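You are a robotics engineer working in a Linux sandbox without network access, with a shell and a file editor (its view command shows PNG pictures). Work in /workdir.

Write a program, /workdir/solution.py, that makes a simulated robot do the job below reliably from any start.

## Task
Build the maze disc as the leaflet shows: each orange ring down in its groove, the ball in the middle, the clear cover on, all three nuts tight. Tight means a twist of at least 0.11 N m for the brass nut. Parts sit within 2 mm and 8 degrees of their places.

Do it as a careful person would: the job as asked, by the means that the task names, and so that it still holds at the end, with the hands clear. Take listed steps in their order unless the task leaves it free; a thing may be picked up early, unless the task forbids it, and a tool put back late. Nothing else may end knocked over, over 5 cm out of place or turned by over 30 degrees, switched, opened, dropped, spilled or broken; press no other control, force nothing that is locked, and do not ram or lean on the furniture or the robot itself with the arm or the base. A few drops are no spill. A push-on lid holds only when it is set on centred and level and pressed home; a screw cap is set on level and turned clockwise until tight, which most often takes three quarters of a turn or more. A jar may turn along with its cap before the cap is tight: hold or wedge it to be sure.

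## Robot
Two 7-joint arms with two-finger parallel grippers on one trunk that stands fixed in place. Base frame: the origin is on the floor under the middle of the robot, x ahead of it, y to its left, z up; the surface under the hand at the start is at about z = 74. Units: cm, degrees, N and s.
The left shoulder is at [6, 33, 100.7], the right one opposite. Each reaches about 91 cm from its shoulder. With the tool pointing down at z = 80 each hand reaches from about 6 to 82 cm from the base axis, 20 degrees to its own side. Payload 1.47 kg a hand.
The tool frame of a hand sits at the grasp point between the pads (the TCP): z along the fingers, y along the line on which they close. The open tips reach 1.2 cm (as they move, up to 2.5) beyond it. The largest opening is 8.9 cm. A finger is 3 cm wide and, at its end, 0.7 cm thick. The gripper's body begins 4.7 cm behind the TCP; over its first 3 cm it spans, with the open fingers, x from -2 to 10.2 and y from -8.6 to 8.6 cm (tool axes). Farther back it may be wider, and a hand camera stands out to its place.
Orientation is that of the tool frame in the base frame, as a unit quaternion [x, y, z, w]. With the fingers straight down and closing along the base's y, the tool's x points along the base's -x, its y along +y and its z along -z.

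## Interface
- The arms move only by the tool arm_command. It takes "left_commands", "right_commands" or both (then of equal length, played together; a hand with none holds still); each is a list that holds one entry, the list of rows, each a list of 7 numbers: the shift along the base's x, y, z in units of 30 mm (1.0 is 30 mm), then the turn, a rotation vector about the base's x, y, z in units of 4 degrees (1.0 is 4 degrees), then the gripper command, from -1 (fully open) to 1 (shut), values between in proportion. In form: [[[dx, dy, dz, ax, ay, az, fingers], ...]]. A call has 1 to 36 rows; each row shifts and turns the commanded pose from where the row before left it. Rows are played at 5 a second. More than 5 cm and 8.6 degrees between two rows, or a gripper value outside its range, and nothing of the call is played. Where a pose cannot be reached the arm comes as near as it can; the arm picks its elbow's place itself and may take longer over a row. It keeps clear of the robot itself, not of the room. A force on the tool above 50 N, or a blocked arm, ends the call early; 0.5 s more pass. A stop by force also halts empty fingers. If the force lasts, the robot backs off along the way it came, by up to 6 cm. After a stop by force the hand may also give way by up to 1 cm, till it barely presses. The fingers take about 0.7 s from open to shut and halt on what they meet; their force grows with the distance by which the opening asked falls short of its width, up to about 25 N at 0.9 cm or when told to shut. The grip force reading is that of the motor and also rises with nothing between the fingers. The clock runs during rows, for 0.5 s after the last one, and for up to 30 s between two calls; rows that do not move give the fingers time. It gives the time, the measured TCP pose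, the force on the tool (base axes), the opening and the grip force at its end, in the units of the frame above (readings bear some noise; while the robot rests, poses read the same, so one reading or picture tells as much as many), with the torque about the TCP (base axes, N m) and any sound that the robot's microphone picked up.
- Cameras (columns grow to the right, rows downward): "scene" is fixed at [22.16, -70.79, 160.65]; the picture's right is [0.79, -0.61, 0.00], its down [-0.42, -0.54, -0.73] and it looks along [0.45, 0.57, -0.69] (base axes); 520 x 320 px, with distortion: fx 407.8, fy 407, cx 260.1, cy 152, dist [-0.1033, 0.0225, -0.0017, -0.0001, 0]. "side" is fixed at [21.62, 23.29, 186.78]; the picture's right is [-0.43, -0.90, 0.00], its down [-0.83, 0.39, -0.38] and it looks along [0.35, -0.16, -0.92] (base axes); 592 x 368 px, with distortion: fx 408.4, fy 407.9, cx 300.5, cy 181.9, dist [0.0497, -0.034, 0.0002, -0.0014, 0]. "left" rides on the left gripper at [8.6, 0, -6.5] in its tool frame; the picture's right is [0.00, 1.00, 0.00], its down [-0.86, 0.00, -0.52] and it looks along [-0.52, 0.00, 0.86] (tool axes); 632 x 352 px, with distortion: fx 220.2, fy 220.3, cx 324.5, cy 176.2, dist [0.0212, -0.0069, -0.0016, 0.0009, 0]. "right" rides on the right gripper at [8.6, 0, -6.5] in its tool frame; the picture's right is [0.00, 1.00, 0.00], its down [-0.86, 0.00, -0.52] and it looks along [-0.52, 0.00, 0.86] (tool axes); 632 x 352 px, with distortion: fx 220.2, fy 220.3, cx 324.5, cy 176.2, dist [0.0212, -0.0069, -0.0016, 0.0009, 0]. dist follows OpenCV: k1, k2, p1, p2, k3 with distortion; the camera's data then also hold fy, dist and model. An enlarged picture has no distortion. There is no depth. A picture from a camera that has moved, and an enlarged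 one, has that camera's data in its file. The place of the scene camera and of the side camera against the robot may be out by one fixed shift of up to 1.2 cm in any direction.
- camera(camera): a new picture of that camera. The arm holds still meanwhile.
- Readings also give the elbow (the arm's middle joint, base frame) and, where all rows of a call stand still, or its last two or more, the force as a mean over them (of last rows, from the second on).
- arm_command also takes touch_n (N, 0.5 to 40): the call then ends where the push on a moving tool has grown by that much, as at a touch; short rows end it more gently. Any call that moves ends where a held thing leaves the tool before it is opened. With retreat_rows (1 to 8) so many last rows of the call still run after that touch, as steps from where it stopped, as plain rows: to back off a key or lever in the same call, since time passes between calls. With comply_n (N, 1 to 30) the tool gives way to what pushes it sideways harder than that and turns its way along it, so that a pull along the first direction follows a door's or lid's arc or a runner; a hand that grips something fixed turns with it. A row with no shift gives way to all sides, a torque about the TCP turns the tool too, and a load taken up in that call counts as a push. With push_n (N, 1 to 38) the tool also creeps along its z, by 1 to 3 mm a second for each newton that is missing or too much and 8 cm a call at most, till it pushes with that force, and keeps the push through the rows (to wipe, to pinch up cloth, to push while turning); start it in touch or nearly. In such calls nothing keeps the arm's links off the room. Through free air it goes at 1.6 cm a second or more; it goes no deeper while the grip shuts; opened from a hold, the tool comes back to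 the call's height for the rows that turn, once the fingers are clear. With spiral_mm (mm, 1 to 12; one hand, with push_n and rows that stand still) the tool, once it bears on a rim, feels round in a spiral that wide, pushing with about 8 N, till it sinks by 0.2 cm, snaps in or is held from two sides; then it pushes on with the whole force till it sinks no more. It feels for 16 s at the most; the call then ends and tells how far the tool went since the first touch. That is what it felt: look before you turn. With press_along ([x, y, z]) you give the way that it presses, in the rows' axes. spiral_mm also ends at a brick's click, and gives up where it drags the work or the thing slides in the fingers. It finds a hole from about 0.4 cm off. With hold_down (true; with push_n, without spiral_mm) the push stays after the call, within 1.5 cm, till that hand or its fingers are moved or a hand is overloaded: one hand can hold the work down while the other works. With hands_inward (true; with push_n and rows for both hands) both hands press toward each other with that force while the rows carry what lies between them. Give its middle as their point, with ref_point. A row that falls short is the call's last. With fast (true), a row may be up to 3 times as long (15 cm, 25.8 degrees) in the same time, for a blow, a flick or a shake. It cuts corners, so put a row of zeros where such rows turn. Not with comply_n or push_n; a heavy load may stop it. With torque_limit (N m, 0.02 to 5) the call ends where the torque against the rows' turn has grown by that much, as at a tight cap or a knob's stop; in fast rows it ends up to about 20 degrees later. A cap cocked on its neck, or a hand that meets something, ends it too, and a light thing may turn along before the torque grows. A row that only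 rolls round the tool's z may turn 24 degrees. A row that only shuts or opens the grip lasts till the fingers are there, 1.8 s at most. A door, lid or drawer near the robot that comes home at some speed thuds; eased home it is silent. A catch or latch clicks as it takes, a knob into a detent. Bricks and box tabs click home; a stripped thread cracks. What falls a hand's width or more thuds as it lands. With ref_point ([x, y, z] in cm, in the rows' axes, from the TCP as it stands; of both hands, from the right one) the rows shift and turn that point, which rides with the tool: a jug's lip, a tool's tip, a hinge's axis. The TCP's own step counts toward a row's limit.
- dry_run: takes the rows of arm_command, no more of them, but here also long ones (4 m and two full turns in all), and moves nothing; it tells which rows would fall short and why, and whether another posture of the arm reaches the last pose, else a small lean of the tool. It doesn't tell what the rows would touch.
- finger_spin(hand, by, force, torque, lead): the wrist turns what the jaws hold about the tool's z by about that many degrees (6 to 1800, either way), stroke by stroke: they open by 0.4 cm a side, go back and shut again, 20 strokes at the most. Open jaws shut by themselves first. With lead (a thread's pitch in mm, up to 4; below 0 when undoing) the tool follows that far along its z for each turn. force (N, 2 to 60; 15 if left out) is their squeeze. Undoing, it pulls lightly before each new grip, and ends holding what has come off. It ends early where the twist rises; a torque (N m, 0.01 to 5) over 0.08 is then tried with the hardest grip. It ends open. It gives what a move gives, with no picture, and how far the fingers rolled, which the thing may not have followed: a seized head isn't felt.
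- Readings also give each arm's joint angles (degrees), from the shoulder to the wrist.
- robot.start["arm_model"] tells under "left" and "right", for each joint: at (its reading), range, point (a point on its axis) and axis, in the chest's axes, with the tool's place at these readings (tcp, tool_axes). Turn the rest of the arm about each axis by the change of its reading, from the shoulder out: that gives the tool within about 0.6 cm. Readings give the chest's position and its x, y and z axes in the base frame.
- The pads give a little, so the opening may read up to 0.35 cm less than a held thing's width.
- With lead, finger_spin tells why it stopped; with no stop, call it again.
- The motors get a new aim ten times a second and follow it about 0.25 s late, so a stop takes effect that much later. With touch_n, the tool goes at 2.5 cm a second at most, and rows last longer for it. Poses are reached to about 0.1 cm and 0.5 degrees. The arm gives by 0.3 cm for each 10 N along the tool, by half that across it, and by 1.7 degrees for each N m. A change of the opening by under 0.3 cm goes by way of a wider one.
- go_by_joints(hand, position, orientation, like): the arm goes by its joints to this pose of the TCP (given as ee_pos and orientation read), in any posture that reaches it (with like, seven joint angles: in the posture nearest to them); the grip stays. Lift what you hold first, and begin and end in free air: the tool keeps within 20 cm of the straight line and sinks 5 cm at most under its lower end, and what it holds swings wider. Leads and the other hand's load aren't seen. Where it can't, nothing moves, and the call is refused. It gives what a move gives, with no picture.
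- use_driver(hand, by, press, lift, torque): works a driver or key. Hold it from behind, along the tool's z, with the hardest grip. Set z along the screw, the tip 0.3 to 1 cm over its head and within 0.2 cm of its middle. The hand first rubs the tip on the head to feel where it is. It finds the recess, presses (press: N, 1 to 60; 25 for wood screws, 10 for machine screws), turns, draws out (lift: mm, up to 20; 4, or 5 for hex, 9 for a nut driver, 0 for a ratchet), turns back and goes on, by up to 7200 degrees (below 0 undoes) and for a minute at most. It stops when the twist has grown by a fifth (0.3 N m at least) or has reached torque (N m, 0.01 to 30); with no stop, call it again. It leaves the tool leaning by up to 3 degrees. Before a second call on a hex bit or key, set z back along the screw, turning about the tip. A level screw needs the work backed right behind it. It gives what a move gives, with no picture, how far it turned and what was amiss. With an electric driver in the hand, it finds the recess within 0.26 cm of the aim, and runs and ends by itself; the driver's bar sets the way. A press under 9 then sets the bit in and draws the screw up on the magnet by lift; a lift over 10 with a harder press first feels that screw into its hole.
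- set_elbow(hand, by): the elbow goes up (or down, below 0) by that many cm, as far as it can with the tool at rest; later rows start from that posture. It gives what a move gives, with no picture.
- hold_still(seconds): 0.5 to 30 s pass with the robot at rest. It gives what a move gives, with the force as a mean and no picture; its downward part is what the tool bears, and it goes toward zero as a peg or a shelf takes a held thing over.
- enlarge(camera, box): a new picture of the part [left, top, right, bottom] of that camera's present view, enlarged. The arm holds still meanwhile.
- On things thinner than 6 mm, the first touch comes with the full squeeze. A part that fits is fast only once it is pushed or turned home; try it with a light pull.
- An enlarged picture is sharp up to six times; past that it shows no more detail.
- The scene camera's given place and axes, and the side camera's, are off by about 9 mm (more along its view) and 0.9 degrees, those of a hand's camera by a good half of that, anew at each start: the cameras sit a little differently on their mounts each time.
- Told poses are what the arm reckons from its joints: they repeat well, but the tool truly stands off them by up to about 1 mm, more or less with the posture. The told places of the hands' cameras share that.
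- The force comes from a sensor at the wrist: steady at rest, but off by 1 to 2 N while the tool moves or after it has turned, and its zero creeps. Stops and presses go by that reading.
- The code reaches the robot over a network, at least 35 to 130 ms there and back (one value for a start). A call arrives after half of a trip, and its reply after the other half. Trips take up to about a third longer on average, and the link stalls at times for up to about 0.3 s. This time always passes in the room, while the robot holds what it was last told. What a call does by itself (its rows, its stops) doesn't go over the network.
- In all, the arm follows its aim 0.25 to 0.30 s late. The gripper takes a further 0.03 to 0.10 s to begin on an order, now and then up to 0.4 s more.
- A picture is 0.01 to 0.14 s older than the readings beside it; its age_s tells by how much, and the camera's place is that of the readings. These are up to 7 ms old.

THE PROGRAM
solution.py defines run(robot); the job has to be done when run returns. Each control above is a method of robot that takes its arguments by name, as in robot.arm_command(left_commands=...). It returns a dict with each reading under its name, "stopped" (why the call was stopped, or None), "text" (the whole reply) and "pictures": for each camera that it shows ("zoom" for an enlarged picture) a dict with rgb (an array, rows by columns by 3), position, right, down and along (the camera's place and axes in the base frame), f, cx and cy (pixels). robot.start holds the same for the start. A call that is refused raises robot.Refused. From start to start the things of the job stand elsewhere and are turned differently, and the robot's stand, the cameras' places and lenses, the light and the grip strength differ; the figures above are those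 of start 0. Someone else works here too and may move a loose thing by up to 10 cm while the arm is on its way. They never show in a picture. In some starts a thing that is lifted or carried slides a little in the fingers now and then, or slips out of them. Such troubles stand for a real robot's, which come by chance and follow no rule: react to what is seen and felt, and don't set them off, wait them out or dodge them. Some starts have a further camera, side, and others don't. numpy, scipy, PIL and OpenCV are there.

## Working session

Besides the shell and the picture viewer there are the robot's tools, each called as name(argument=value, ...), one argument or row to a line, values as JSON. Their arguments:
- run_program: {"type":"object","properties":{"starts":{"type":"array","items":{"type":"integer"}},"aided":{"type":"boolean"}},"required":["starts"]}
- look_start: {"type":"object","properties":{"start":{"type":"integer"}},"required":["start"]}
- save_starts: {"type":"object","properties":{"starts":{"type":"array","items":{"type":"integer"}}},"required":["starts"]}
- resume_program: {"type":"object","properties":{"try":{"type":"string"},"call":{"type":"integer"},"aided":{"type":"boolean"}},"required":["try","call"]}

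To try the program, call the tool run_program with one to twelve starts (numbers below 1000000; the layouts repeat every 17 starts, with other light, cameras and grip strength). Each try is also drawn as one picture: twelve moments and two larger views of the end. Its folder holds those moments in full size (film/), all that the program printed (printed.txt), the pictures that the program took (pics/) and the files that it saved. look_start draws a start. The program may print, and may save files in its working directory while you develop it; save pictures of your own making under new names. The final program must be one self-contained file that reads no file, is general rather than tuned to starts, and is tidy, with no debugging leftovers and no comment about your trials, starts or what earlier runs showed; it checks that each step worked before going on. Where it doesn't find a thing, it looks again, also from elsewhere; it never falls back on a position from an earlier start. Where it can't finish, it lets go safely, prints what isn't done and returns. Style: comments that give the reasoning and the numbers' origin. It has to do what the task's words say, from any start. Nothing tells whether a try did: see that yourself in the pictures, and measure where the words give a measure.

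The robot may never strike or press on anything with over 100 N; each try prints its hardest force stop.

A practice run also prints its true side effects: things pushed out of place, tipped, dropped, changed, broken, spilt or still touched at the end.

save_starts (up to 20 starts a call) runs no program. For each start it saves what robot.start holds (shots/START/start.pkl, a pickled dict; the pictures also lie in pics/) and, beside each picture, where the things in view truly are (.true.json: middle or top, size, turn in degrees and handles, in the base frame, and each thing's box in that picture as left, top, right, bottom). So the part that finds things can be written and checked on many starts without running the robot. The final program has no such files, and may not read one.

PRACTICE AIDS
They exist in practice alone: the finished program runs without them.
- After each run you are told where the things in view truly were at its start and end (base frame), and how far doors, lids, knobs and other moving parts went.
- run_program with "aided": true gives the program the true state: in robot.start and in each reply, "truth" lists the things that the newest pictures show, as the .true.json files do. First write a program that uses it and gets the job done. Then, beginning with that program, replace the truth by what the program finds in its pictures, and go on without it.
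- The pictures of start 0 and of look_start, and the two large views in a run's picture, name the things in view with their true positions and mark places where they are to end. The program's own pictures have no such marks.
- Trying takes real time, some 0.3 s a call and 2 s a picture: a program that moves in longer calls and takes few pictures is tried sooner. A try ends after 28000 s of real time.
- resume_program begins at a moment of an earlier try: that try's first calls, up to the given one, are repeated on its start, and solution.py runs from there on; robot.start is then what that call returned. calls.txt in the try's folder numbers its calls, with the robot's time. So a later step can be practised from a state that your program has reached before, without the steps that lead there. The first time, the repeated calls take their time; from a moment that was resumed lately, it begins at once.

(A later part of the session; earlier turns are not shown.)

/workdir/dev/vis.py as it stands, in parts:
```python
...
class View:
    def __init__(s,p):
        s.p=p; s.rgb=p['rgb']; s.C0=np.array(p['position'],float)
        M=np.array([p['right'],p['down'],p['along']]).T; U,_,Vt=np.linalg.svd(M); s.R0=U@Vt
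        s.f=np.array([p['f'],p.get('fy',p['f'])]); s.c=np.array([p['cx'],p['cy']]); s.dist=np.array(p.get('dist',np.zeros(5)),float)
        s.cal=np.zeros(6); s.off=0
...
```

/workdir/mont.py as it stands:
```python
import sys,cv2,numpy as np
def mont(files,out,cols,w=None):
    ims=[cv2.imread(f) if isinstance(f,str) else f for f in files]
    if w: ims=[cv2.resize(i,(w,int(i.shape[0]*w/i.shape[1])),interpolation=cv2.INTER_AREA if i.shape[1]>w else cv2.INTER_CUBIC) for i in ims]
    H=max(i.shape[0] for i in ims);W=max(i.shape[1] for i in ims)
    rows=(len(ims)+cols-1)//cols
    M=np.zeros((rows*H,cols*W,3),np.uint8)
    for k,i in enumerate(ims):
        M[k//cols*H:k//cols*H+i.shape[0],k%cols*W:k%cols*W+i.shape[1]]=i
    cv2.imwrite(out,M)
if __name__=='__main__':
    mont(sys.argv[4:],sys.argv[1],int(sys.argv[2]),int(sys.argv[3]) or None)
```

View /tmp/m.png

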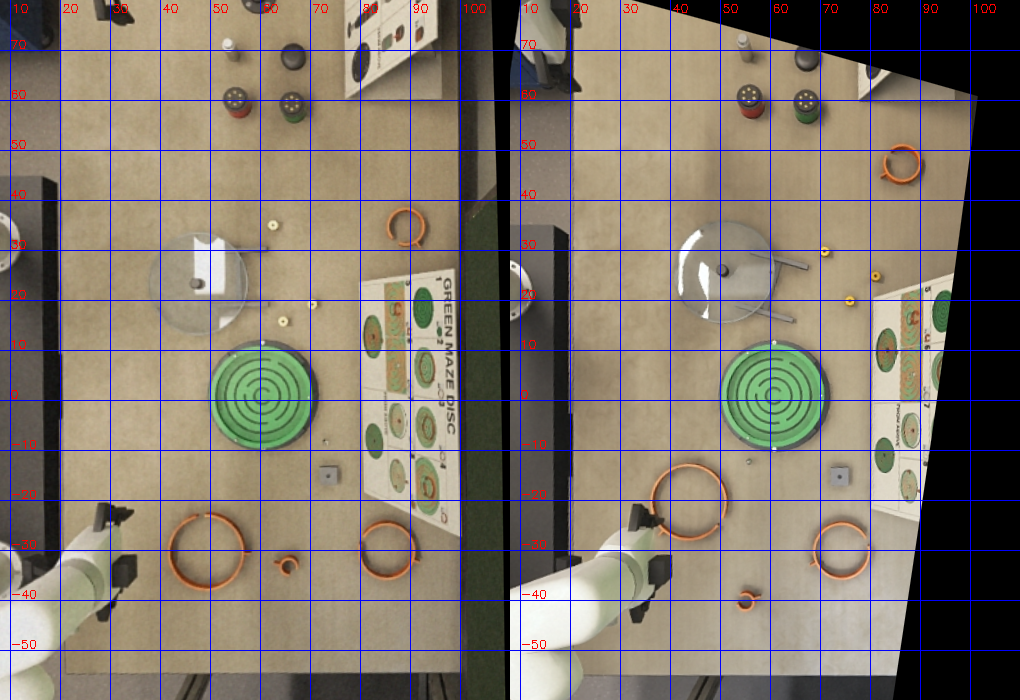

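```bash
cd /workdir; mkdir -p src; cat > src/10_head.py <<'E'
"""Build the green maze disc: four rings, the ball, the cover and three nuts.

Units are cm, degrees and N, in the robot's base frame unless a name says otherwise.

The arm whose shoulder is nearer the dish builds. Either arm first moves a part that the
builder cannot take from straight above to a free place where it can. The rings have only
0.3 mm of play, so the hand cameras are calibrated on the dish, and each part is measured
in the fingers, in one picture with the dish, just before it goes in.
"""
from dataclasses import dataclass, field

import cv2
import numpy as np
from scipy import ndimage
from scipy.optimize import least_squares
from scipy.spatial.transform import Rotation

# ---------------------------------------------------------------------------- the kit
# Sizes were measured in enlarged pictures of the parts. The dish's frame has its origin in
# the middle of its floor and its x toward the stud that the innermost bridge faces.
FLOOR_HEIGHT = 1.5        # of the dish's floor over the table
RIM_HEIGHT = 1.5          # of the rim over that floor
RIM_RADII = (9.0, 10.0)
FIXTURE_RADIUS = 11.4     # the grey plate that the dish is clamped to
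GROOVE_DEPTH = 0.3
GROOVE_WIDTH = 0.465
STUD_RADIUS = 9.5         # of the circle that the three studs stand on
STUD_ANGLES = (0.0, 120.0, 240.0)
STUD_TOP = 2.8            # over the floor
STUD_PITCH_MM = 0.8       # the studs are 5 mm thick: M5
RING_HEIGHT = 1.8
RING_WALL = 0.4
FIN_LENGTH, FIN_WIDTH = 1.3, 0.3
BALL_RADIUS = 0.6
COVER_RADIUS, COVER_THICKNESS = 10.15, 0.4
KNOB_RADIUS, KNOB_TOP = 1.0, 1.9
NUT_RADIUS, NUT_HEIGHT, NUT_BORE = 1.0, 1.5, 0.29

# The leaflet's stand leans back behind the dish: its foot, half its width, its run per
# unit of height and its height.
LEAFLET_FOOT, LEAFLET_HALF_WIDTH, LEAFLET_RUN, LEAFLET_HEIGHT = 19.5, 21.5, 0.66, 27.0

# -------------------------------------------------------------------------- the robot
TABLE_GUESS = 74.0        # from the robot's description; felt before it is relied on
DOWN = np.diag([-1.0, 1.0, -1.0])              # the tool pointing down at yaw 0
CAMERA_AT = np.array([8.6, 0.0, -6.5])         # the hand camera, in the tool frame
CAMERA_AXES = np.array([[0.0, -0.8562, -0.5166], [1.0, 0.0, 0.0], [0.0, -0.5166, 0.8562]])
ARM_STRETCH = 64.9        # shoulder to wrist with a straight elbow, from arm_model
WRIST_BACK, WRIST_ASIDE = 24.7, 7.6            # the wrist's middle from the TCP, likewise
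FULL_OPENING = 8.9
UP = np.array([0.0, 0.0, 1.0])


class Trouble(Exception):
    """A step could not be finished."""


# ----------------------------------------------------------------------------- geometry
def turn(vector):
    """The rotation matrix of a rotation vector in degrees."""
    return Rotation.from_rotvec(vector, degrees=True).as_matrix()


def turn_vector(matrix):
    return Rotation.from_matrix(matrix).as_rotvec(degrees=True)


def wrap(angle, period=360.0):
    return (angle + period / 2) % period - period / 2


def radial(angle):
    """Level unit vectors at these bearings."""
    a = np.radians(angle)
    return np.stack([np.cos(a), np.sin(a), np.zeros_like(a)], axis=-1)


def bearing(vector):
    return np.degrees(np.arctan2(vector[..., 1], vector[..., 0]))


def apart(a, b):
    """The level distance between points."""
    return np.linalg.norm(np.asarray(a)[..., :2] - np.asarray(b)[..., :2], axis=-1)


def swing(a, b):
    """The rotation vector of the shortest turn from direction a to direction b."""
    axis = np.cross(a, b)
    sine = np.linalg.norm(axis)
    return axis / max(sine, 1e-9) * np.degrees(np.arctan2(sine, np.dot(a, b)))


@dataclass
class Pose:
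    p: np.ndarray
    R: np.ndarray

    @staticmethod
    def level(p, yaw=0.0):
        return Pose(np.array(p, float), turn(yaw * UP))

    @staticmethod
    def tool(p, yaw, lean=0.0):
        """A tool that points down, then leans about its closing line (away from its camera)."""
        return Pose(np.array(p, float), turn(yaw * UP) @ turn([0.0, -lean, 0.0]) @ DOWN)

    def __matmul__(self, other):
        return Pose(self.p + self.R @ other.p, self.R @ other.R)

    def __call__(self, points):
        return np.asarray(points, float) @ self.R.T + self.p

    def inverse(self):
        return Pose(-self.R.T @ self.p, self.R.T)

    def shifted(self, by):
        return Pose(self.p + by, self.R)

    def nudged(self, six):
        """Shifted by six[:3] and turned about its own origin by six[3:], in base axes."""
        return Pose(self.p + six[:3], turn(six[3:]) @ self.R)

    @property
    def yaw(self):
        return bearing(turn(swing(self.R[:, 2], UP)) @ self.R[:, 0])

    @property
    def tilt(self):
        return np.linalg.norm(swing(self.R[:, 2], UP))


E
cat > src/20_view.py <<'E'
# ----------------------------------------------------------------------------- pictures
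class View:
    """A picture with its camera's geometry.

    mount is how the camera truly sits against its told place: a shift and a rotation
    vector in its own axes.
    """

    def __init__(self, picture, mount=np.zeros(6)):
        self.rgb = picture["rgb"].astype(np.float32)
        self.height, self.width = self.rgb.shape[:2]
        u, _, vt = np.linalg.svd(np.array([picture[k] for k in ("right", "down", "along")]).T)
        self.told = Pose(np.array(picture["position"], float), u @ vt)
        self.focal = np.array([picture["f"], picture.get("fy", picture["f"])])
        # The given centre counts from the picture's corner, array indices from a pixel's middle.
        self.centre = np.array([picture["cx"], picture["cy"]]) - 0.5
        self.dist = np.array(picture.get("dist", np.zeros(5)), float)
        self.set_mount(mount)

    def set_mount(self, mount):
        self.pose = self.told @ Pose(mount[:3], turn(mount[3:]))

    def project(self, points):
        """The pixels of points; those behind or far beside the lens land outside the picture."""
        q = (np.asarray(points, float) - self.pose.p) @ self.pose.R
        depth = np.maximum(q[..., 2], 1e-3)
        x, y = np.clip(q[..., 0] / depth, -2, 2), np.clip(q[..., 1] / depth, -2, 2)
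        k1, k2, p1, p2, k3 = self.dist
        r = x * x + y * y
        gain = 1 + r * (k1 + r * (k2 + r * k3))
        bent = np.stack([x * gain + 2 * p1 * x * y + p2 * (r + 2 * x * x),
                         y * gain + p1 * (r + 2 * y * y) + 2 * p2 * x * y], axis=-1)
        return bent * self.focal + self.centre

    def rays(self, pixels):
        """Unit directions through these pixels."""
        lens = np.array([[self.focal[0], 0, self.centre[0]], [0, self.focal[1], self.centre[1]],
                         [0, 0, 1]])
        flat = cv2.undistortPoints(np.array(pixels, float).reshape(-1, 1, 2), lens, self.dist)
        rays = np.c_[flat.reshape(-1, 2), np.ones(len(flat))] @ self.pose.R.T
        return rays / np.linalg.norm(rays, axis=1, keepdims=True)

    def on_plane(self, pixels, z):
        rays = self.rays(pixels)
        return self.pose.p + rays * ((z - self.pose.p[2]) / rays[:, 2:])

    def scale(self, point):
        """Pixels per cm at that point."""
        return self.focal[0] / max((point - self.pose.p) @ self.pose.R[:, 2], 1.0)

    def shows(self, points, border=0):
        uv = self.project(points)
        return ((uv >= border) & (uv <= [self.width - 1 - border, self.height - 1 - border])).all(-1)

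    def sample(self, image, points, outside=np.nan):
        """What image (of this view's size) holds where these points appear."""
        return pick(image, self.project(points), outside)

    def redness(self):
        """High on the orange rings; about a quarter of that on the table, below 0 on the dish."""
        return self.rgb[..., 0] - self.rgb[..., 1]

    def greenness(self):
        return self.rgb[..., 1] - (self.rgb[..., 0] + self.rgb[..., 2]) / 2

    def brightness(self):
        return self.rgb.mean(axis=2)


def pick(image, pixels, outside=np.nan):
    """Interpolated values of an image at pixels (an array with at least two leading axes, or one)."""
    grid = np.asarray(pixels, np.float32)
    flat = grid.reshape(-1, grid.shape[-2], 2)
    values = cv2.remap(np.asarray(image, np.float32), flat, None, cv2.INTER_LINEAR,
                       borderMode=cv2.BORDER_CONSTANT, borderValue=(outside,) * 4)
    return values.reshape(grid.shape[:-1] + image.shape[2:])


def level_grid(centre, half, step, z):
    """Points of a level grid around centre; the array's axes run along x and y."""
    half_x, half_y = np.broadcast_to(half, 2)
    xs = centre[0] + step * np.arange(-round(half_x / step), round(half_x / step) + 1)
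    ys = centre[1] + step * np.arange(-round(half_y / step), round(half_y / step) + 1)
    return np.stack(np.broadcast_arrays(xs[:, None], ys[None, :], z), axis=-1)


def band(inner, outer, step, half=None):
    """A square kernel that averages over an annulus (a disc, with inner = 0)."""
    grid = level_grid((0, 0), half or outer + step, step, 0.0)
    radius = np.linalg.norm(grid, axis=-1)
    kernel = np.clip((outer - radius) / step + 0.5, 0, 1)
    if inner > 0:
        kernel *= np.clip((radius - inner) / step + 0.5, 0, 1)
    return (kernel / kernel.sum()).astype(np.float32)


def blur(image, kernel):
    return cv2.filter2D(np.asarray(image, np.float32), -1, kernel, borderType=cv2.BORDER_REPLICATE)


def peaks(score, least, spacing, most=6):
    """Indices of the highest local maxima, the best first."""
    top = (score >= least) & (score == ndimage.maximum_filter(score, int(spacing) | 1))
    found = []
    for index in sorted(map(tuple, np.argwhere(top)), key=lambda i: -score[i]):
        if all(np.hypot(index[0] - i, index[1] - j) > spacing / 2 for i, j in found):
            found.append(index)
            if len(found) == most:
                break
    return found


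@dataclass
class Edges:
    """Model points, each paired with the line in a picture on which its edge was found."""
    view: View
    points: np.ndarray
    pixels: np.ndarray
    normals: np.ndarray
    scale: float
    sought: int

    def misfit(self, pose):
        """How far each point lies from its edge, in cm at the part."""
        off = self.view.project(pose(self.points)) - self.pixels
        return (off * self.normals).sum(axis=1) / self.scale


def across(view, pose, points, tangents):
    """The pixels of model points, and unit normals of their edges in the picture."""
    uv = view.project(pose(points))
    along = view.project(pose(points + 0.01 * tangents)) - uv
    along /= np.maximum(np.linalg.norm(along, axis=1, keepdims=True), 1e-9)
    return uv, along[:, ::-1] * [1, -1]


def find_edges(view, image, pose, points, uv, normals, reach, least):
    """Look up to reach cm along each normal for the steepest rise of image, of least per pixel."""
    scale = view.scale(pose.p)
    inside = view.shows(pose(points), border=3)
    points, uv, normals = points[inside], uv[inside], normals[inside]
    if not len(points):
        return Edges(view, points, uv, normals, scale, 0)
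    span = np.ceil(max(reach * scale, 1.5)) + 2
    steps = np.arange(-span, span + 0.1, 0.5)
    profile = pick(image, uv[:, None] + normals[:, None] * steps[:, None])
    slope = np.nan_to_num(2 * ndimage.gaussian_filter1d(profile, 1.6, axis=1, order=1, mode="nearest"))
    best = slope[:, 3:-3].argmax(axis=1) + 3
    before, at, after = (slope[np.arange(len(best)), best + k] for k in (-1, 0, 1))
    good = (at > least) & (at >= before) & (at >= after)
    offset = steps[best] + 0.25 * (before - after) / np.minimum(before - 2 * at + after, -1e-6)
    found = uv + normals * offset[:, None]
    return Edges(view, points[good], found[good], normals[good], scale, len(points))


def fit_pose(shape, views, start, sigma, reaches):
    """Fit a shape's edges in these views, searching less far each round.

    sigma says how far the pose may stray from start: shifts along and turns about x, y, z.
    Returns the pose and the share of the edge points that lie on an edge in the pictures.
    """
    six, share = np.zeros(6), 0.0
    for reach in reaches:
        sets = [shape.edges(view, start.nudged(six), reach) for view in views]
        if sum(len(edges.points) for edges in sets) < 8:
            return start, 0.0
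        noise = max(reach / 6, 0.015)

        def residuals(x):
            pose = start.nudged(x)
            misfit = np.concatenate([edges.misfit(pose) for edges in sets]) / noise
            # Cauchy's loss on the edges alone, so that wrong matches cannot pull.
            return np.r_[np.sign(misfit) * np.sqrt(np.log1p(misfit ** 2)), x / sigma]

        six = least_squares(residuals, six, x_scale=np.minimum(sigma, 1.0), max_nfev=12).x
        pose = start.nudged(six)
        hits = sum((abs(e.misfit(pose)) < max(0.05, 0.8 / e.scale)).sum() for e in sets)
        share = hits / sum(edges.sought for edges in sets)
    return start.nudged(six), share


ON_TABLE = np.array([3.0, 3.0, 0.01, 0.02, 0.02, 30.0])     # sigma of a part that lies flat
FREE = np.array([1.0, 1.0, 0.5, 4.0, 4.0, 15.0])            # sigma of a part in any attitude


E
cat > src/30_shapes.py <<'E'
# ------------------------------------------------------------------------------- shapes
def segment(a, b, count):
    """Points along a straight edge, clear of its ends, with their tangents."""
    a, b = np.array(a, float), np.array(b, float)
    points = a + np.linspace(0.2, 0.8, count)[:, None] * (b - a)
    return points, np.tile((b - a) / np.linalg.norm(b - a), (count, 1))


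def arc(radius, z, first=0.0, last=360.0, spacing=0.25):
    """Points along a level arc, with their outward directions."""
    count = max(int(np.radians(last - first) * radius / spacing), 24)
    out = radial(first + (np.arange(count) + 0.5) * (last - first) / count)
    return radius * out + z * UP, out


class Ring:
    """One maze ring. Its frame has the origin in the middle of its foot and x through its gap."""

    def __init__(self, name, radius, gap, fin, bridge, bridge_width):
        self.name, self.radius, self.gap, self.fin = name, radius, gap, fin
        self.bridge, self.bridge_width = bridge, bridge_width
        self.inner, self.outer = radius - RING_WALL / 2, radius + RING_WALL / 2
        self.extent, self.height = self.outer + FIN_LENGTH, RING_HEIGHT
        self.seat = Pose.level(-GROOVE_DEPTH * UP, bridge)      # in the dish's frame

        lines = []
        for r in (self.inner, self.outer):
            for z in (0.0, RING_HEIGHT):
                points, out = arc(r, z, gap / 2 + 1, 359 - gap / 2)
                lines.append((points, np.cross(UP, out)))
        for end in radial(np.array([gap / 2, -gap / 2])):
            for r in (self.inner, self.outer):
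                lines.append(segment(r * end, r * end + RING_HEIGHT * UP, 8))
            for z in (0.0, RING_HEIGHT):
                lines.append(segment(self.inner * end + z * UP, self.outer * end + z * UP, 4))
        # The fin stands on the dish's floor, so it ends a groove's depth above the ring's foot.
        out, side = radial(fin), radial(fin + 90) * FIN_WIDTH / 2
        outline = np.array([self.radius * out + side, self.extent * out + side,
                            self.extent * out - side, self.radius * out - side])
        low, high = outline + GROOVE_DEPTH * UP, outline + RING_HEIGHT * UP
        for a, b in ((low[0], low[1]), (low[3], low[2]), (high[0], high[1]), (high[3], high[2]),
                     (low[1], high[1]), (low[2], high[2])):
            lines.append(segment(a, b, 6))
        self.points, self.tangents = (np.vstack(part) for part in zip(*lines))

        ribs = radial(np.linspace(gap / 2, 360 - gap / 2, 49))
        ribs = np.stack([r * ribs + z * UP for r in (self.inner, self.outer)
                         for z in (0.0, RING_HEIGHT)], axis=1)
        self.blocks = np.vstack([np.hstack([ribs[:-1], ribs[1:]]), [np.vstack([low, high])]])

    def silhouette(self, view, pose):
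        mask = np.zeros((view.height, view.width), np.uint8)
        for corners in np.round(view.project(pose(self.blocks)) * 8).astype(np.int32):
            cv2.fillConvexPoly(mask, cv2.convexHull(corners), 1, shift=3)
        return mask

    def edges(self, view, pose, reach):
        """Only the outline counts: creases between faces show or not as the light falls."""
        uv, normals = across(view, pose, self.points, self.tangents)
        mask = self.silhouette(view, pose)
        inward = pick(mask, uv + 2 * normals, 0.0) - pick(mask, uv - 2 * normals, 0.0)
        normals = normals * np.sign(inward)[:, None]
        keep = (abs(inward) > 0.6) & ~view.behind_fingers(pose(self.points))
        return find_edges(view, view.redness(), pose, self.points[keep], uv[keep], normals[keep],
                          reach, least=4.0)


# In the leaflet's order. The angles: the gap's width, the fin's place from the gap, and the
# place and width of the bridge in the ring's groove.
RINGS = (Ring("largest ring", 7.3, 12.3, -100.0, 70.0, 11.6),
         Ring("large ring", 5.4, 17.0, 180.0, -70.0, 15.8),
         Ring("small ring", 3.5, 27.0, 70.0, 160.0, 25.0),
         Ring("smallest ring", 1.6, 67.3, -140.0, 0.0, 62.0))


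class Dish:
    """The dish's edges, each with the direction in which the green lies beside it."""

    def __init__(self, rings=()):
        self.rings = rings        # (ring, pose) of those that may hide something
        lines = []
        for ring in RINGS:
            half = ring.bridge_width / 2
            for sign in (-1, 1):
                points, out = arc(ring.radius + sign * GROOVE_WIDTH / 2, 0.0,
                                  ring.bridge + half + 3, ring.bridge - half + 357)
                lines.append((points, sign * out))
                end = ring.bridge + sign * half
                points, _ = segment(ring.inner * radial(end), ring.outer * radial(end), 8)
                lines.append((points, np.tile(radial(end - sign * 90), (8, 1))))
        for radius, sign in zip(RIM_RADII, (1, -1)):
            points, out = arc(radius, RIM_HEIGHT, spacing=0.35)
            lines.append((points, sign * out))
        self.points, self.greenward = (np.vstack(part) for part in zip(*lines))

    def edges(self, view, pose, reach):
        uv, normals = across(view, pose, self.points, np.cross(UP, self.greenward))
        green = view.project(pose(self.points + 0.01 * self.greenward)) - uv
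        normals = normals * np.sign((green * normals).sum(axis=1))[:, None]
        # The rim's edges are sharp only on the side away from the camera.
        eye = pose.inverse()(view.pose.p)
        far = ((eye - self.points) * self.points)[:, :2].sum(axis=1) < 0
        keep = ((self.points[:, 2] == 0) | far) & ~view.behind_fingers(pose(self.points))
        hidden = np.zeros((view.height, view.width), np.uint8)
        for ring, where in self.rings:
            hidden |= ring.silhouette(view, where)
        width = int(2 * (reach * view.scale(pose.p) + 2)) | 1
        keep &= pick(cv2.dilate(hidden, np.ones((width, width))), uv, 0.0) == 0
        return find_edges(view, view.greenness(), pose, self.points[keep], uv[keep], normals[keep],
                          reach, least=4.0)


E
python3 - <<'E'
import re
s=open('/workdir/src/20_view.py').read()
s=s.replace('''    mount is how the camera truly sits against its told place: a shift and a rotation
    vector in its own axes.
    """

    def __init__(self, picture, mount=np.zeros(6)):
''','''    mount is how the camera truly sits against its told place: a shift and a rotation
    vector in its own axes. opening is that of the fingers in front of a hand camera.
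    """

    def __init__(self, picture, mount=np.zeros(6), opening=None):
''')
s=s.replace('''        self.set_mount(mount)

    def set_mount(self, mount):
        self.pose = self.told @ Pose(mount[:3], turn(mount[3:]))
''','''        self.opening = opening
        self.set_mount(mount)

    def set_mount(self, mount):
        self.pose = self.told @ Pose(mount[:3], turn(mount[3:]))
        self.fingers = None

    @property
    def tool(self):
        """The hand's pose, which the camera's data give more finely than the readings do."""
        return self.told @ Pose(CAMERA_AT, CAMERA_AXES).inverse()

    def finger_mask(self):
        if self.fingers is None:
            self.fingers = np.zeros((self.height, self.width), np.uint8)
            for block in finger_blocks(self.opening) if self.opening is not None else ():
                corners = np.round(self.project(self.tool(block))).astype(np.int32)
                cv2.fillConvexPoly(self.fingers, cv2.convexHull(corners), 1)
            self.fingers = cv2.dilate(self.fingers, np.ones((7, 7)))
        return self.fingers

    def behind_fingers(self, points):
        return self.sample(self.finger_mask(), points, 0.0) > 0
''')
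s=s.replace('''# ----------------------------------------------------------------------------- pictures
''','''def fingertip(opening):
    """How far the tips reach beyond the TCP: they swing on 5.5 cm links, 1.24 when fully open."""
    return np.sqrt(5.5 ** 2 - (opening / 2 - 0.9) ** 2) - 2.96


def finger_blocks(opening):
    """The fingers as boxes in the tool frame: thin ends, thicker backs, and their links."""
    tip, blocks = fingertip(opening), []
    for half_width, thickness, front, back in ((1.6, 0.75, 0.0, 1.6), (1.6, 1.3, 1.3, 6.0),
                                               (1.8, 3.6, 3.8, 8.0)):
        for side in (-1, 1):
            blocks.append([[x, side * (opening / 2 + y), tip - z] for x in (-half_width, half_width)
                           for y in (-0.05, thickness) for z in (front, back)])
    return np.array(blocks)


# ----------------------------------------------------------------------------- pictures
''')
open('/workdir/src/20_view.py','w').write(s)
E
cat > src/40_arm.py <<'E'
# --------------------------------------------------------------------------------- arms
class Link:
    """The connection to the robot; it keeps the newest readings."""

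    def __init__(self, robot):
        self.robot, self.readings = robot, robot.start

    def call(self, control, **arguments):
        reply = getattr(self.robot, control)(**arguments)
        if "left_ee_pos" in reply:
            self.readings = reply
        return reply


class Arm:
    """One arm with its gripper and camera."""

    def __init__(self, link, side):
        self.link, self.side = link, side
        self.sign = 1 if side == "left" else -1
        start = link.robot.start
        self.shoulder = (np.array(start["chest position"])
                         + np.array(start["arm_model"][side]["point"][0]) @ np.array(start["chest axes"]))
        self.lens = View(start["pictures"][side])
        self.mount = np.zeros(6)
        self.calibrated = False
        self.aim = self.pose      # the commanded pose, from which rows count
        self.grip = -1.0

    def reading(self, name):
        return self.link.readings[f"{self.side}_{name}"]

    @property
    def pose(self):
        return Pose(np.array(self.reading("ee_pos")),
                    Rotation.from_quat(self.reading("orientation")).as_matrix())

    @property
    def opening(self):
        return self.reading("finger_gap")

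    # ---- what it can reach
    def slack(self, pose):
        """How many cm the arm could stretch beyond this pose."""
        axis = pose.R[:, 2]
        out = pose.p - WRIST_BACK * axis - self.shoulder
        aside = out - (out @ axis) * axis
        return ARM_STRETCH - np.linalg.norm(out - WRIST_ASIDE * aside / np.linalg.norm(aside))

    def yaw_for(self, point, winding):
        return bearing(point - self.shoulder) + self.sign * winding

    def winding(self, pose):
        """The wrist's roll, 0 to 360, from the camera facing the shoulder. Its stops lie at both ends."""
        upright = turn(swing(pose.R[:, 2], -UP)) @ pose.R
        yaw = bearing(-upright[:, 0])
        return self.sign * (yaw - bearing(pose.p - self.shoulder)) % 360

    def reaches(self, pose, slack=1.0):
        return self.slack(pose) >= slack and 12 <= self.winding(pose) <= 335

    # ---- moving
    def rows_to(self, target, step, spin):
        """Rows along a straight line, rolling the way that stays off the wrist's stops."""
        start = self.aim
        now = self.winding(start)
        now += 360 * round((self.reading("joint angles")[6] + 180 - now) / 360)
        lean_from, lean_to = swing(-UP, start.R[:, 2]), swing(-UP, target.R[:, 2])
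        roll = self.yaw_for(target.p, self.winding(target)) - self.yaw_for(start.p, now)
        if abs(wrap(roll)) < 25:
            roll = wrap(roll)
        count = int(np.ceil(max(np.linalg.norm(target.p - start.p) / step, 1,
                                (abs(roll) + np.linalg.norm(lean_to - lean_from)) / spin)))
        upright = turn(-lean_from) @ start.R
        rows, before = [], start.R
        for share in np.arange(1, count + 1) / count:
            after = turn(lean_from + share * (lean_to - lean_from)) @ turn(share * roll * UP) @ upright
            rows.append([*(target.p - start.p) / count / 3, *turn_vector(after @ before.T) / 4, self.grip])
            before = after
        return rows

    def still(self, count):
        return [[0, 0, 0, 0, 0, 0, self.grip]] * count

    def play(self, rows, **options):
        """Send rows and follow the commanded pose. Returns why they stopped early, or None."""
        for first in range(0, len(rows), 36):
            batch = np.array(rows[first:first + 36], float)
            reply = self.link.call("arm_command", **{f"{self.side}_commands": [batch.tolist()]}, **options)
            for row in batch:
                self.aim = self.aim.nudged(row[:6] * [3, 3, 3, 4, 4, 4])
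            off = np.linalg.norm(turn_vector(self.aim.R @ self.pose.R.T))
            if reply["stopped"] or np.linalg.norm(self.aim.p - self.pose.p) > 0.6 or off > 2:
                self.aim = self.pose
            if reply["stopped"]:
                return reply["stopped"]
        return None

    def go(self, target, step=3.0, spin=8.0, **options):
        """Move straight to target, step cm and spin degrees a row. True if it got there."""
        stopped = self.play(self.rows_to(target, step, spin) + self.still(1), **options)
        return (not stopped and np.linalg.norm(self.pose.p - target.p) < 0.5
                and np.linalg.norm(turn_vector(self.pose.R @ target.R.T)) < 2)

    def feel(self, target, newtons, step=0.25):
        """Creep to target. True if it touched something on the way."""
        return self.play(self.rows_to(target, step, 2.0), touch_n=newtons) is not None

    def set_fingers(self, opening):
        self.grip = float(np.clip(1 - 2 * opening / FULL_OPENING, -1, 1))
        self.play(self.still(3))

    # ---- seeing
    def look(self):
        picture = self.link.call("camera", camera=self.side)["pictures"][self.side]
        return View(picture, self.mount, self.opening)

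    def look_at(self, points):
        """A picture enlarged (six times at most: more shows no more) to just hold these points."""
        self.lens.told = self.pose @ Pose(CAMERA_AT, CAMERA_AXES)
        self.lens.set_mount(self.mount)
        size = np.array([self.lens.width, self.lens.height])
        uv = np.clip(self.lens.project(np.reshape(points, (-1, 3))), 0, size)
        share = max(((uv.max(axis=0) - uv.min(axis=0)) / size).max(), 1 / 6)
        if share > 0.9:
            return self.look()
        half = share * size / 2
        middle = np.clip((uv.max(axis=0) + uv.min(axis=0)) / 2, half, size - half)
        box = [int(round(side)) for side in (*middle - half, *middle + half)]
        picture = self.link.call("enlarge", camera=self.side, box=box)["pictures"]["zoom"]
        return View(picture, self.mount, self.opening)

    def facing(self, point, distance, winding, lean=0.0):
        """The tool pose that puts point on the camera's axis, that far from the lens."""
        pose = Pose.tool(point, self.yaw_for(point, winding), lean)
        return pose.shifted(-pose.R @ (CAMERA_AT + distance * CAMERA_AXES[:, 2]))


def around(centre, radius, height=0.0):
    """Points that enclose an upright cylinder standing on centre."""
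    circle = centre + radius * radial(np.arange(0.0, 360.0, 20.0))
    return np.vstack([circle, circle + height * UP])


E
cat > src/50_dish.py <<'E'
# ------------------------------------------------------------------- the dish, calibration
def spot_dish(view, floor):
    """The middle of the best green disc of the dish's size, and how well it matches (0 to 1)."""
    step = 0.4
    grid = level_grid((58, 0), (32, 60), step, floor + RIM_HEIGHT / 2)
    green = view.sample(view.greenness() / (view.brightness() + 20), grid, 0.0) > 0.2
    score = blur(green, band(0, 9.5, step)) - blur(green, band(11.5, 14, step))
    best = np.unravel_index(score.argmax(), score.shape)
    return np.r_[grid[best][:2], floor], score[best]


def align_dish(view, near):
    """The dish's level pose in one close view, from the pattern of grooves and bridges."""
    step = 0.06
    grid = level_grid(near, 11, step, near[2])
    green = np.nan_to_num(view.sample(view.greenness(), grid))
    pattern = sum(band(r.outer + 0.1, r.outer + 0.5, step, 8.2) + band(r.inner - 0.5, r.inner - 0.1, step, 8.2)
                  - 2 * band(r.inner, r.outer, step, 8.2) for r in RINGS)
    score = np.where(apart(grid, near) < 2.8, blur(green, pattern), -np.inf)
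    centre = grid[np.unravel_index(score.argmax(), score.shape)]
    yaws = np.arange(0.0, 360.0, 0.5)
    offsets = np.linspace(-0.5, 0.5, 11)
    bridges = sum(view.sample(view.greenness(), centre + ring.radius * radial(
        yaws[:, None] + ring.bridge + ring.bridge_width * offsets), 0.0).mean(axis=1) for ring in RINGS)
    return Pose.level(centre, yaws[bridges.argmax()])


def calibrate(views, dish, dish_sigma):
    """Find a camera's mount and the dish's level pose together, from views of the empty dish.

    Rolling the wrist between the views tells the two apart. The mount's sigma is the
    robot's stated error. Returns the mount, the dish and the share of edges that fit.
    """
    shape = Dish()
    sigma = np.r_[0.6, 0.6, 0.6, 0.6, 0.6, 0.6, dish_sigma]
    seen = [fit_pose(shape, [view], align_dish(view, dish.p), FREE, (0.3, 0.2, 0.1))[0] for view in views]
    sets = [shape.edges(view, pose, 0.08) for view, pose in zip(views, seen)]
    start = Pose.level(dish.p, seen[0].yaw) if dish_sigma[3] > 1 else dish

    def unpack(x):
        return x[:6], start.nudged(np.r_[x[6:9], 0, 0, x[9]])

    def residuals(x):
        mount, pose = unpack(x)
        misfits = []
        for edges in sets:
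            edges.view.set_mount(mount)
            # A view's errors come from the arm's posture (0.5 mm), so its points count as few.
            misfits.append(edges.misfit(pose) / 0.05 * np.sqrt(12 / max(len(edges.points), 12)))
        return np.r_[np.concatenate(misfits), x / sigma]

    x = least_squares(residuals, np.zeros(10), loss="soft_l1", f_scale=1.0).x
    residuals(x)
    mount, pose = unpack(x)
    share = sum((abs(e.misfit(pose)) < 0.12).sum() for e in sets) / max(sum(e.sought for e in sets), 1)
    return mount, pose, share


E
cat > dev/rec.py <<'E'


# ======================= development wrapper (not part of the solution)
import pickle as _pk, time as _time
np.set_printoptions(precision=2, suppress=True, linewidth=160)
class _Rec:
    def __init__(s, robot):
        s._r = robot; s.start = robot.start; s.Refused = robot.Refused; s._n = 0
        s._f = open('rec.pkl', 'wb'); s._dump('start', {}, robot.start)
    def _dump(s, name, kw, r):
        r = dict(r)
        if 'pictures' in r:
            r['pictures'] = {k: {**p, 'rgb': cv2.imencode('.png', p['rgb'], [cv2.IMWRITE_PNG_COMPRESSION, 1])[1] if name == 'start' else None} for k, p in r['pictures'].items()}
        _pk.dump((name, kw, r), s._f); s._f.flush()
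    def __getattr__(s, name):
        fn = getattr(s._r, name)
        def call(**kw):
            r = fn(**kw); s._n += 1; s._dump(name, kw, r); return r
        return call
_run = run
def run(robot):
    _run(_Rec(robot))
E
cat > mk.sh <<'E'
#!/bin/bash
# usage: mk.sh main.py  -> solution.py with recorder
cat src/[1-8]*.py $1 dev/rec.py > solution.py
cat src/[1-8]*.py > dev/core.py
python3 -m pyflakes solution.py 2>/dev/null
E
cat > dev/e3.py <<'E'
def run(robot):
    link=Link(robot); arms={s:Arm(link,s) for s in('left','right')}
    floor=TABLE_GUESS+FLOOR_HEIGHT
    c=[spot_dish(View(p),floor) for p in robot.start['pictures'].values()]; print(c)
    D=max(c,key=lambda t:t[1])[0]
    L,R=arms['left'],arms['right']
    def park(a): 
        p=np.array([30,a.sign*48,100.]); print('park',a.go(Pose.tool(p,a.yaw_for(p,30))),a.reading('joint angles'))
    def survey(a,ys):
        for y in ys:
            p=np.array([42,y,108.]); t=Pose.tool(p,a.yaw_for(p,0) ); t=Pose.tool(p,0 if a.sign*(0-bearing(p-a.shoulder))>12 else a.yaw_for(p,15))
            print('survey',a.side,y,a.go(t),a.reading('joint angles'))
            a.look()
            for dy in(-10,10):
                for x in (47,73):
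                    a.look_at(around(np.array([x,y+dy,74.]),14))
    park(R)
    V=[]
    for w,lean,d in((25,0,21),(110,0,21),(200,0,21),(290,0,21),(180,-20,21),(25,15,22)):
        print(w,L.go(L.facing(D,d,w,lean)),L.reading('joint angles')); V.append(L.look_at(around(D,10.8,1.5)))
    t=_time.time(); L.mount,dish,sh=calibrate(V,Pose.level(D),np.array([3,3,.05,30])); print(L.mount,dish.p,dish.yaw,sh,_time.time()-t)
    survey(L,[D[1],D[1]+20,D[1]+38]); park(L)
    V=[]
    for w in(25,60,110):
        t=R.facing(D,26,w,8 if w<90 else 0)
        while R.slack(t)<2: t=t.shifted(radial(bearing(R.shoulder-D)))
        print(w,R.go(t),R.reading('joint angles')); V.append(R.look_at(around(D,10.8,1.5)))
    R.mount,d2,sh=calibrate(V,dish,np.array([.05,.05,.05,.1])); print(R.mount,d2.p,d2.yaw,sh)
    survey(R,[D[1]-20,D[1]-38])
    _pk.dump((L.mount,R.mount,dish.p,dish.yaw),open('cal.pkl','wb'))
E
./mk.sh dev/e3.py
```

```text
(no output)
```

run_program(
  starts=[0,2],
)

```text
start 0: the program ran to its end; ended at 53 s after 50 calls; force stops 0; side effects: none; picture: runs/005_start0/film.png
truly, at the start (base frame, cm): smallest maze ring middle [38.8, -2.4, 74.9], turned 154.0 degrees; small maze ring middle [73.7, 38.8, 74.9], turned -110.0 degrees; large maze ring middle [72.8, -37.9, 74.9], turned -28.0 degrees; largest maze ring middle [52.2, -23.5, 74.9], turned -21.0 degrees; steel ball middle [76.3, -21.2, 74.6], turned 94.0 degrees; clear cover middle [50.4, 28.2, 76.1], turned -4.0 degrees; brass nut middle [76.6, 27.7, 74.7], turned 146.0 degrees; brass nut middle [66.0, 14.9, 74.7], turned 161.0 degrees; brass nut middle [73.5, 9.0, 74.7], turned 151.0 degrees; cover rest middle [55.0, 27.0, 74.6], turned -91.0 degrees; maze dish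 middle [60.5, 2.0, 76.4], turned -90.0 degrees
truly, at the end (base frame, cm): smallest maze ring middle [38.8, -2.4, 74.9], turned 154.0 degrees; small maze ring middle [73.7, 38.8, 74.9], turned -110.0 degrees; large maze ring middle [72.8, -37.9, 74.9], turned -28.0 degrees; largest maze ring middle [52.2, -23.5, 74.9], turned -21.0 degrees; steel ball middle [76.3, -21.2, 74.6], turned 94.0 degrees; clear cover middle [50.4, 28.2, 76.1], turned -4.0 degrees; brass nut middle [76.6, 27.7, 74.7], turned 146.0 degrees; brass nut middle [66.0, 14.9, 74.7], turned 161.0 degrees; brass nut middle [73.5, 9.0, 74.7], turned 151.0 degrees; lamp module middle [56.0, 60.0, 76.1], turned -90.0 degrees; tower pole middle [55.0, 70.0, 76.9], turned -90.0 degrees; cover rest middle [55.0, 27.0, 74.6], turned -91.0 degrees
[(array([62.8,  2. , 75.5]), np.float32(0.8709499)), (array([59.2,  1.6, 75.5]), np.float32(0.9960256)), (array([59.6,  2.8, 75.5]), np.float32(0.9357571)), (array([61.6,  0. , 75.5]), np.float32(0.5471921))]
park True [33.9, -62.5, -44.1, 142.0, -38.0, 91.4, -109.2]
25 True [64.3, 37.4, -42.2, 91.3, 27.3, 62.4, -170.5]
110 True [68.8, 49.1, -54.0, 80.9, 40.3, 70.5, -89.8]
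200 True [68.3, 58.4, -65.2, 75.0, 52.0, 77.9, -6.1]
290 True [76.0, 62.6, -77.1, 84.2, 60.9, 81.2, 76.7]
180 True [91.3, 46.0, -70.7, 110.5, 64.7, 45.8, -40.4]
25 True [85.3, 28.1, -53.7, 115.7, 25.1, 36.1, -167.0]
[ 0.06  0.67 -0.1   0.15  0.09  0.12] [60.41  1.98 75.52] 0.07142518720869323 0.9751102261413739 1.2596971988677979
survey left 1.6 True [97.9, -0.3, -56.7, 98.7, -0.1, 81.2, -138.8]
survey left 21.6 True [86.3, -36.2, -49.9, 116.6, -26.7, 88.6, -136.8]
survey left 39.6 True [67.5, -46.2, -51.3, 117.3, -34.3, 94.7, -131.0]
park True [36.8, -64.3, -45.0, 141.7, -39.6, 93.0, -107.1]
25 True [83.7, 27.6, -53.2, 105.5, 23.3, 52.1, -166.4]
60 True [84.3, 39.6, -56.4, 92.0, 28.5, 62.5, -130.1]
110 True [68.9, 52.9, -57.0, 67.4, 42.6, 80.3, -85.7]
[ 0.1   0.31  0.06 -0.56  0.19 -0.57] [60.64  2.13 75.53] 0.05805440172060354 0.9964476021314387
survey right -18.4 True [93.4, -35.2, -52.3, 114.7, -27.1, 88.9, -132.6]
survey right -36.4 True [73.3, -48.4, -50.6, 117.9, -35.4, 96.3, -129.4]

start 2: the program ran to its end; ended at 59 s after 50 calls; force stops 0; side effects: none; picture: runs/005_start2/film.png
truly, at the start (base frame, cm): smallest maze ring middle [72.4, -11.7, 74.9], turned 87.0 degrees; small maze ring middle [84.2, 63.3, 74.9], turned -116.0 degrees; large maze ring middle [76.2, -23.7, 74.9], turned -75.0 degrees; largest maze ring middle [46.5, -6.6, 74.9], turned 129.0 degrees; steel ball middle [45.5, 13.0, 74.6], turned 35.0 degrees; clear cover middle [54.3, 44.3, 76.1], turned 161.0 degrees; brass nut middle [71.9, 48.4, 74.7], turned -61.0 degrees; brass nut middle [72.8, 62.1, 74.7], turned 83.0 degrees; brass nut middle [70.9, 37.8, 74.7], turned -164.0 degrees; lamp module middle [56.0, 75.0, 76.1], turned -90.0 degrees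; maze dish middle [60.5, 17.0, 76.4], turned -90.0 degrees; ball holder middle [73.5, 1.0, 74.6], turned -90.0 degrees; tower pole middle [55.0, 85.0, 76.9], turned -90.0 degrees; cover rest middle [55.8, 45.8, 74.6], turned -99.0 degrees
truly, at the end (base frame, cm): smallest maze ring middle [72.4, -11.7, 74.9], turned 87.0 degrees; small maze ring middle [84.2, 63.3, 74.9], turned -116.0 degrees; large maze ring middle [76.2, -23.7, 74.9], turned -75.0 degrees; largest maze ring middle [46.5, -6.6, 74.9], turned 129.0 degrees; steel ball middle [45.5, 13.0, 74.6], turned 35.0 degrees; clear cover middle [54.3, 44.3, 76.1], turned 161.0 degrees; brass nut middle [71.9, 48.4, 74.7], turned -61.0 degrees; brass nut middle [72.8, 62.1, 74.7], turned 83.0 degrees; brass nut middle [70.9, 37.8, 74.7], turned -164.0 degrees; cover rest middle [55.8, 45.8, 74.6], turned -99.0 degrees; lamp module middle [56.0, 75.0, 76.1], turned -90.0 degrees
[(array([61.2, 16.4, 75.5]), np.float32(0.99999994)), (array([60.4, 17.6, 75.5]), np.float32(0.9848342)), (array([59.2, 18.8, 75.5]), np.float32(0.9817617)), (array([61.6, 16.8, 75.5]), np.float32(0.99999994))]
park True [-4.3, -42.4, -21.6, 144.6, -14.8, 76.2, -134.9]
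25 True [-106.8, -48.0, 108.3, 101.0, 48.8, 69.0, 175.2]
110 True [-136.4, -31.1, 149.6, 95.5, 17.6, 58.4, -79.5]
200 True [-128.5, -39.8, 132.9, 90.5, 31.6, 64.0, -0.4]
290 True [-116.1, -43.6, 116.2, 98.2, 42.8, 66.0, 80.7]
180 False [-116.6, -20.1, 132.5, 123.3, 32.3, 26.0, -23.9]
25 True [-131.1, -12.2, 151.6, 126.2, -3.6, 30.0, -147.4]
[-0.23  0.22 -0.17 -0.06 -0.54 -0.09] [60.46 17.03 75.48] -0.1237065624586718 0.9721865639709029 1.4146771430969238
survey left 16.400000000000002 True [-117.9, 19.0, 148.5, 114.7, -10.2, 81.5, -146.6]
survey left 36.400000000000006 True [-132.7, 31.2, 140.2, 119.5, -19.6, 85.6, -146.3]
survey left 54.400000000000006 True [-139.4, 24.5, 122.2, 109.3, -20.7, 84.6, -147.1]
park True [-154.8, 54.3, 139.4, 142.4, -32.4, 85.2, -116.4]
25 True [37.6, 40.1, 11.6, 73.0, -13.0, 61.1, -145.0]
60 True [46.8, 49.6, 4.5, 55.3, -11.6, 72.2, -108.9]
110 True [45.4, 47.9, 0.3, 55.9, -0.2, 76.4, -66.1]
[ 0.45  0.2   0.53  0.6   0.32 -0.15] [60.37 17.14 75.47] -0.10765696754713697 0.992096018735363
survey right -3.599999999999998 True [35.2, -2.6, 3.8, 101.5, 0.0, 81.2, -141.0]
survey right -21.599999999999998 True [26.8, -19.7, -7.7, 118.2, -2.7, 81.3, -160.0]
```

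```bash
cd /workdir; python3 - <<'E'
s=open('src/40_arm.py').read()
s=s.replace('''        if abs(wrap(roll)) < 25:
            roll = wrap(roll)
''','')
open('src/40_arm.py','w').write(s)
E
sed -i 's/print(c)//; s/print(w,L.go(L.facing(D,d,w,lean)),L.reading(.joint angles.))/L.go(L.facing(D,d,w,lean)) or print("FAIL",w,L.reading("joint angles"))/; s/print(w,R.go(t),R.reading(.joint angles.))/R.go(t) or print("FAIL R",w)/; s/print(.survey.,a.side,y,a.go(t),a.reading(.joint angles.))/a.go(t) or print("FAIL survey",y)/; s/print(.park.,a.go(Pose.tool(p,a.yaw_for(p,30))),a.reading(.joint angles.))/a.go(Pose.tool(p,a.yaw_for(p,30))) or print("FAIL park")/' dev/e3.py; ./mk.sh dev/e3.py; cd runs/005_start0; ls pics | grep png | tr '\n' ' '; python3 ../../mont.py /tmp/m.png 3 560 $(ls pics/*.png | sed -n '11,15p;34,37p')
```

```text
000_left.png 000_right.png 000_scene.png 000_side.png 004_zoom.png 006_zoom.png 009_zoom.png 011_zoom.png 014_zoom.png 017_zoom.png 019_left.png 020_zoom.png 021_zoom.png 022_zoom.png 023_zoom.png 026_left.png 027_zoom.png 028_zoom.png 029_zoom.png 030_zoom.png 032_left.png 033_zoom.png 034_zoom.png 035_zoom.png 036_zoom.png 040_zoom.png 043_zoom.png 045_zoom.png 048_right.png 049_zoom.png 050_zoom.png 051_zoom.png 052_zoom.png 054_right.png 055_zoom.png 056_zoom.png 057_zoom.png 058_zoom.png 
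```

View /tmp/m.png

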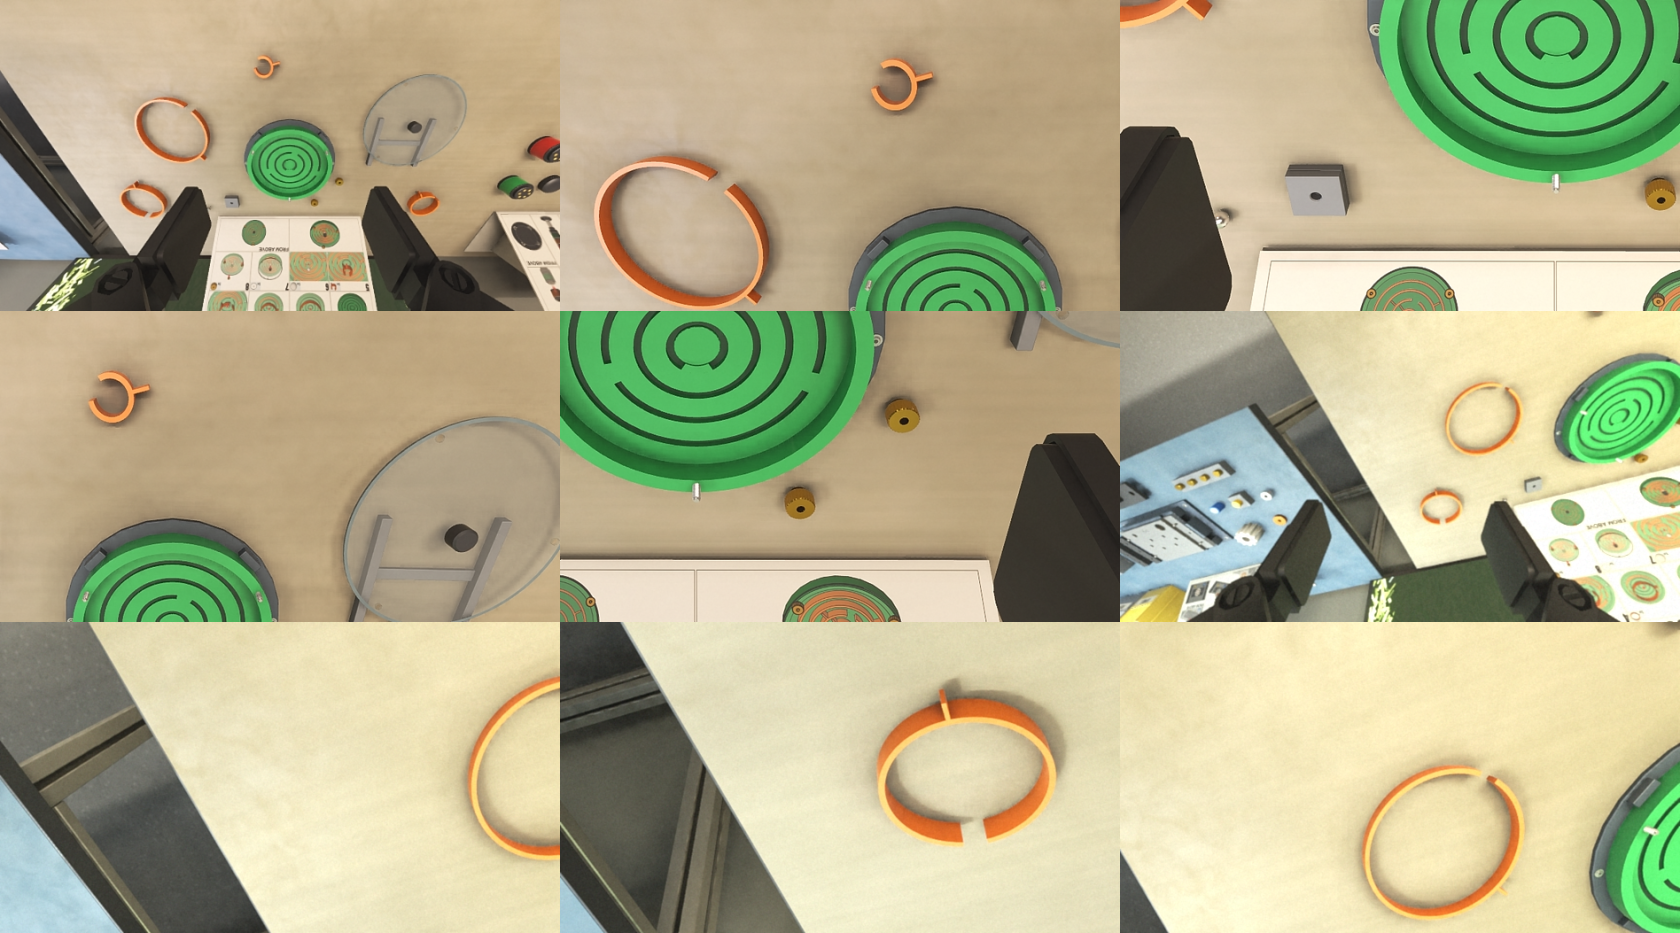

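```bash
cd /workdir; cat >> dev/rec.py <<'E'
import builtins as _b
def print(*a):
    with open('log.txt','a') as f: _b.print(*a, file=f)
E
./mk.sh dev/e3.py
```

```text
(no output)
```

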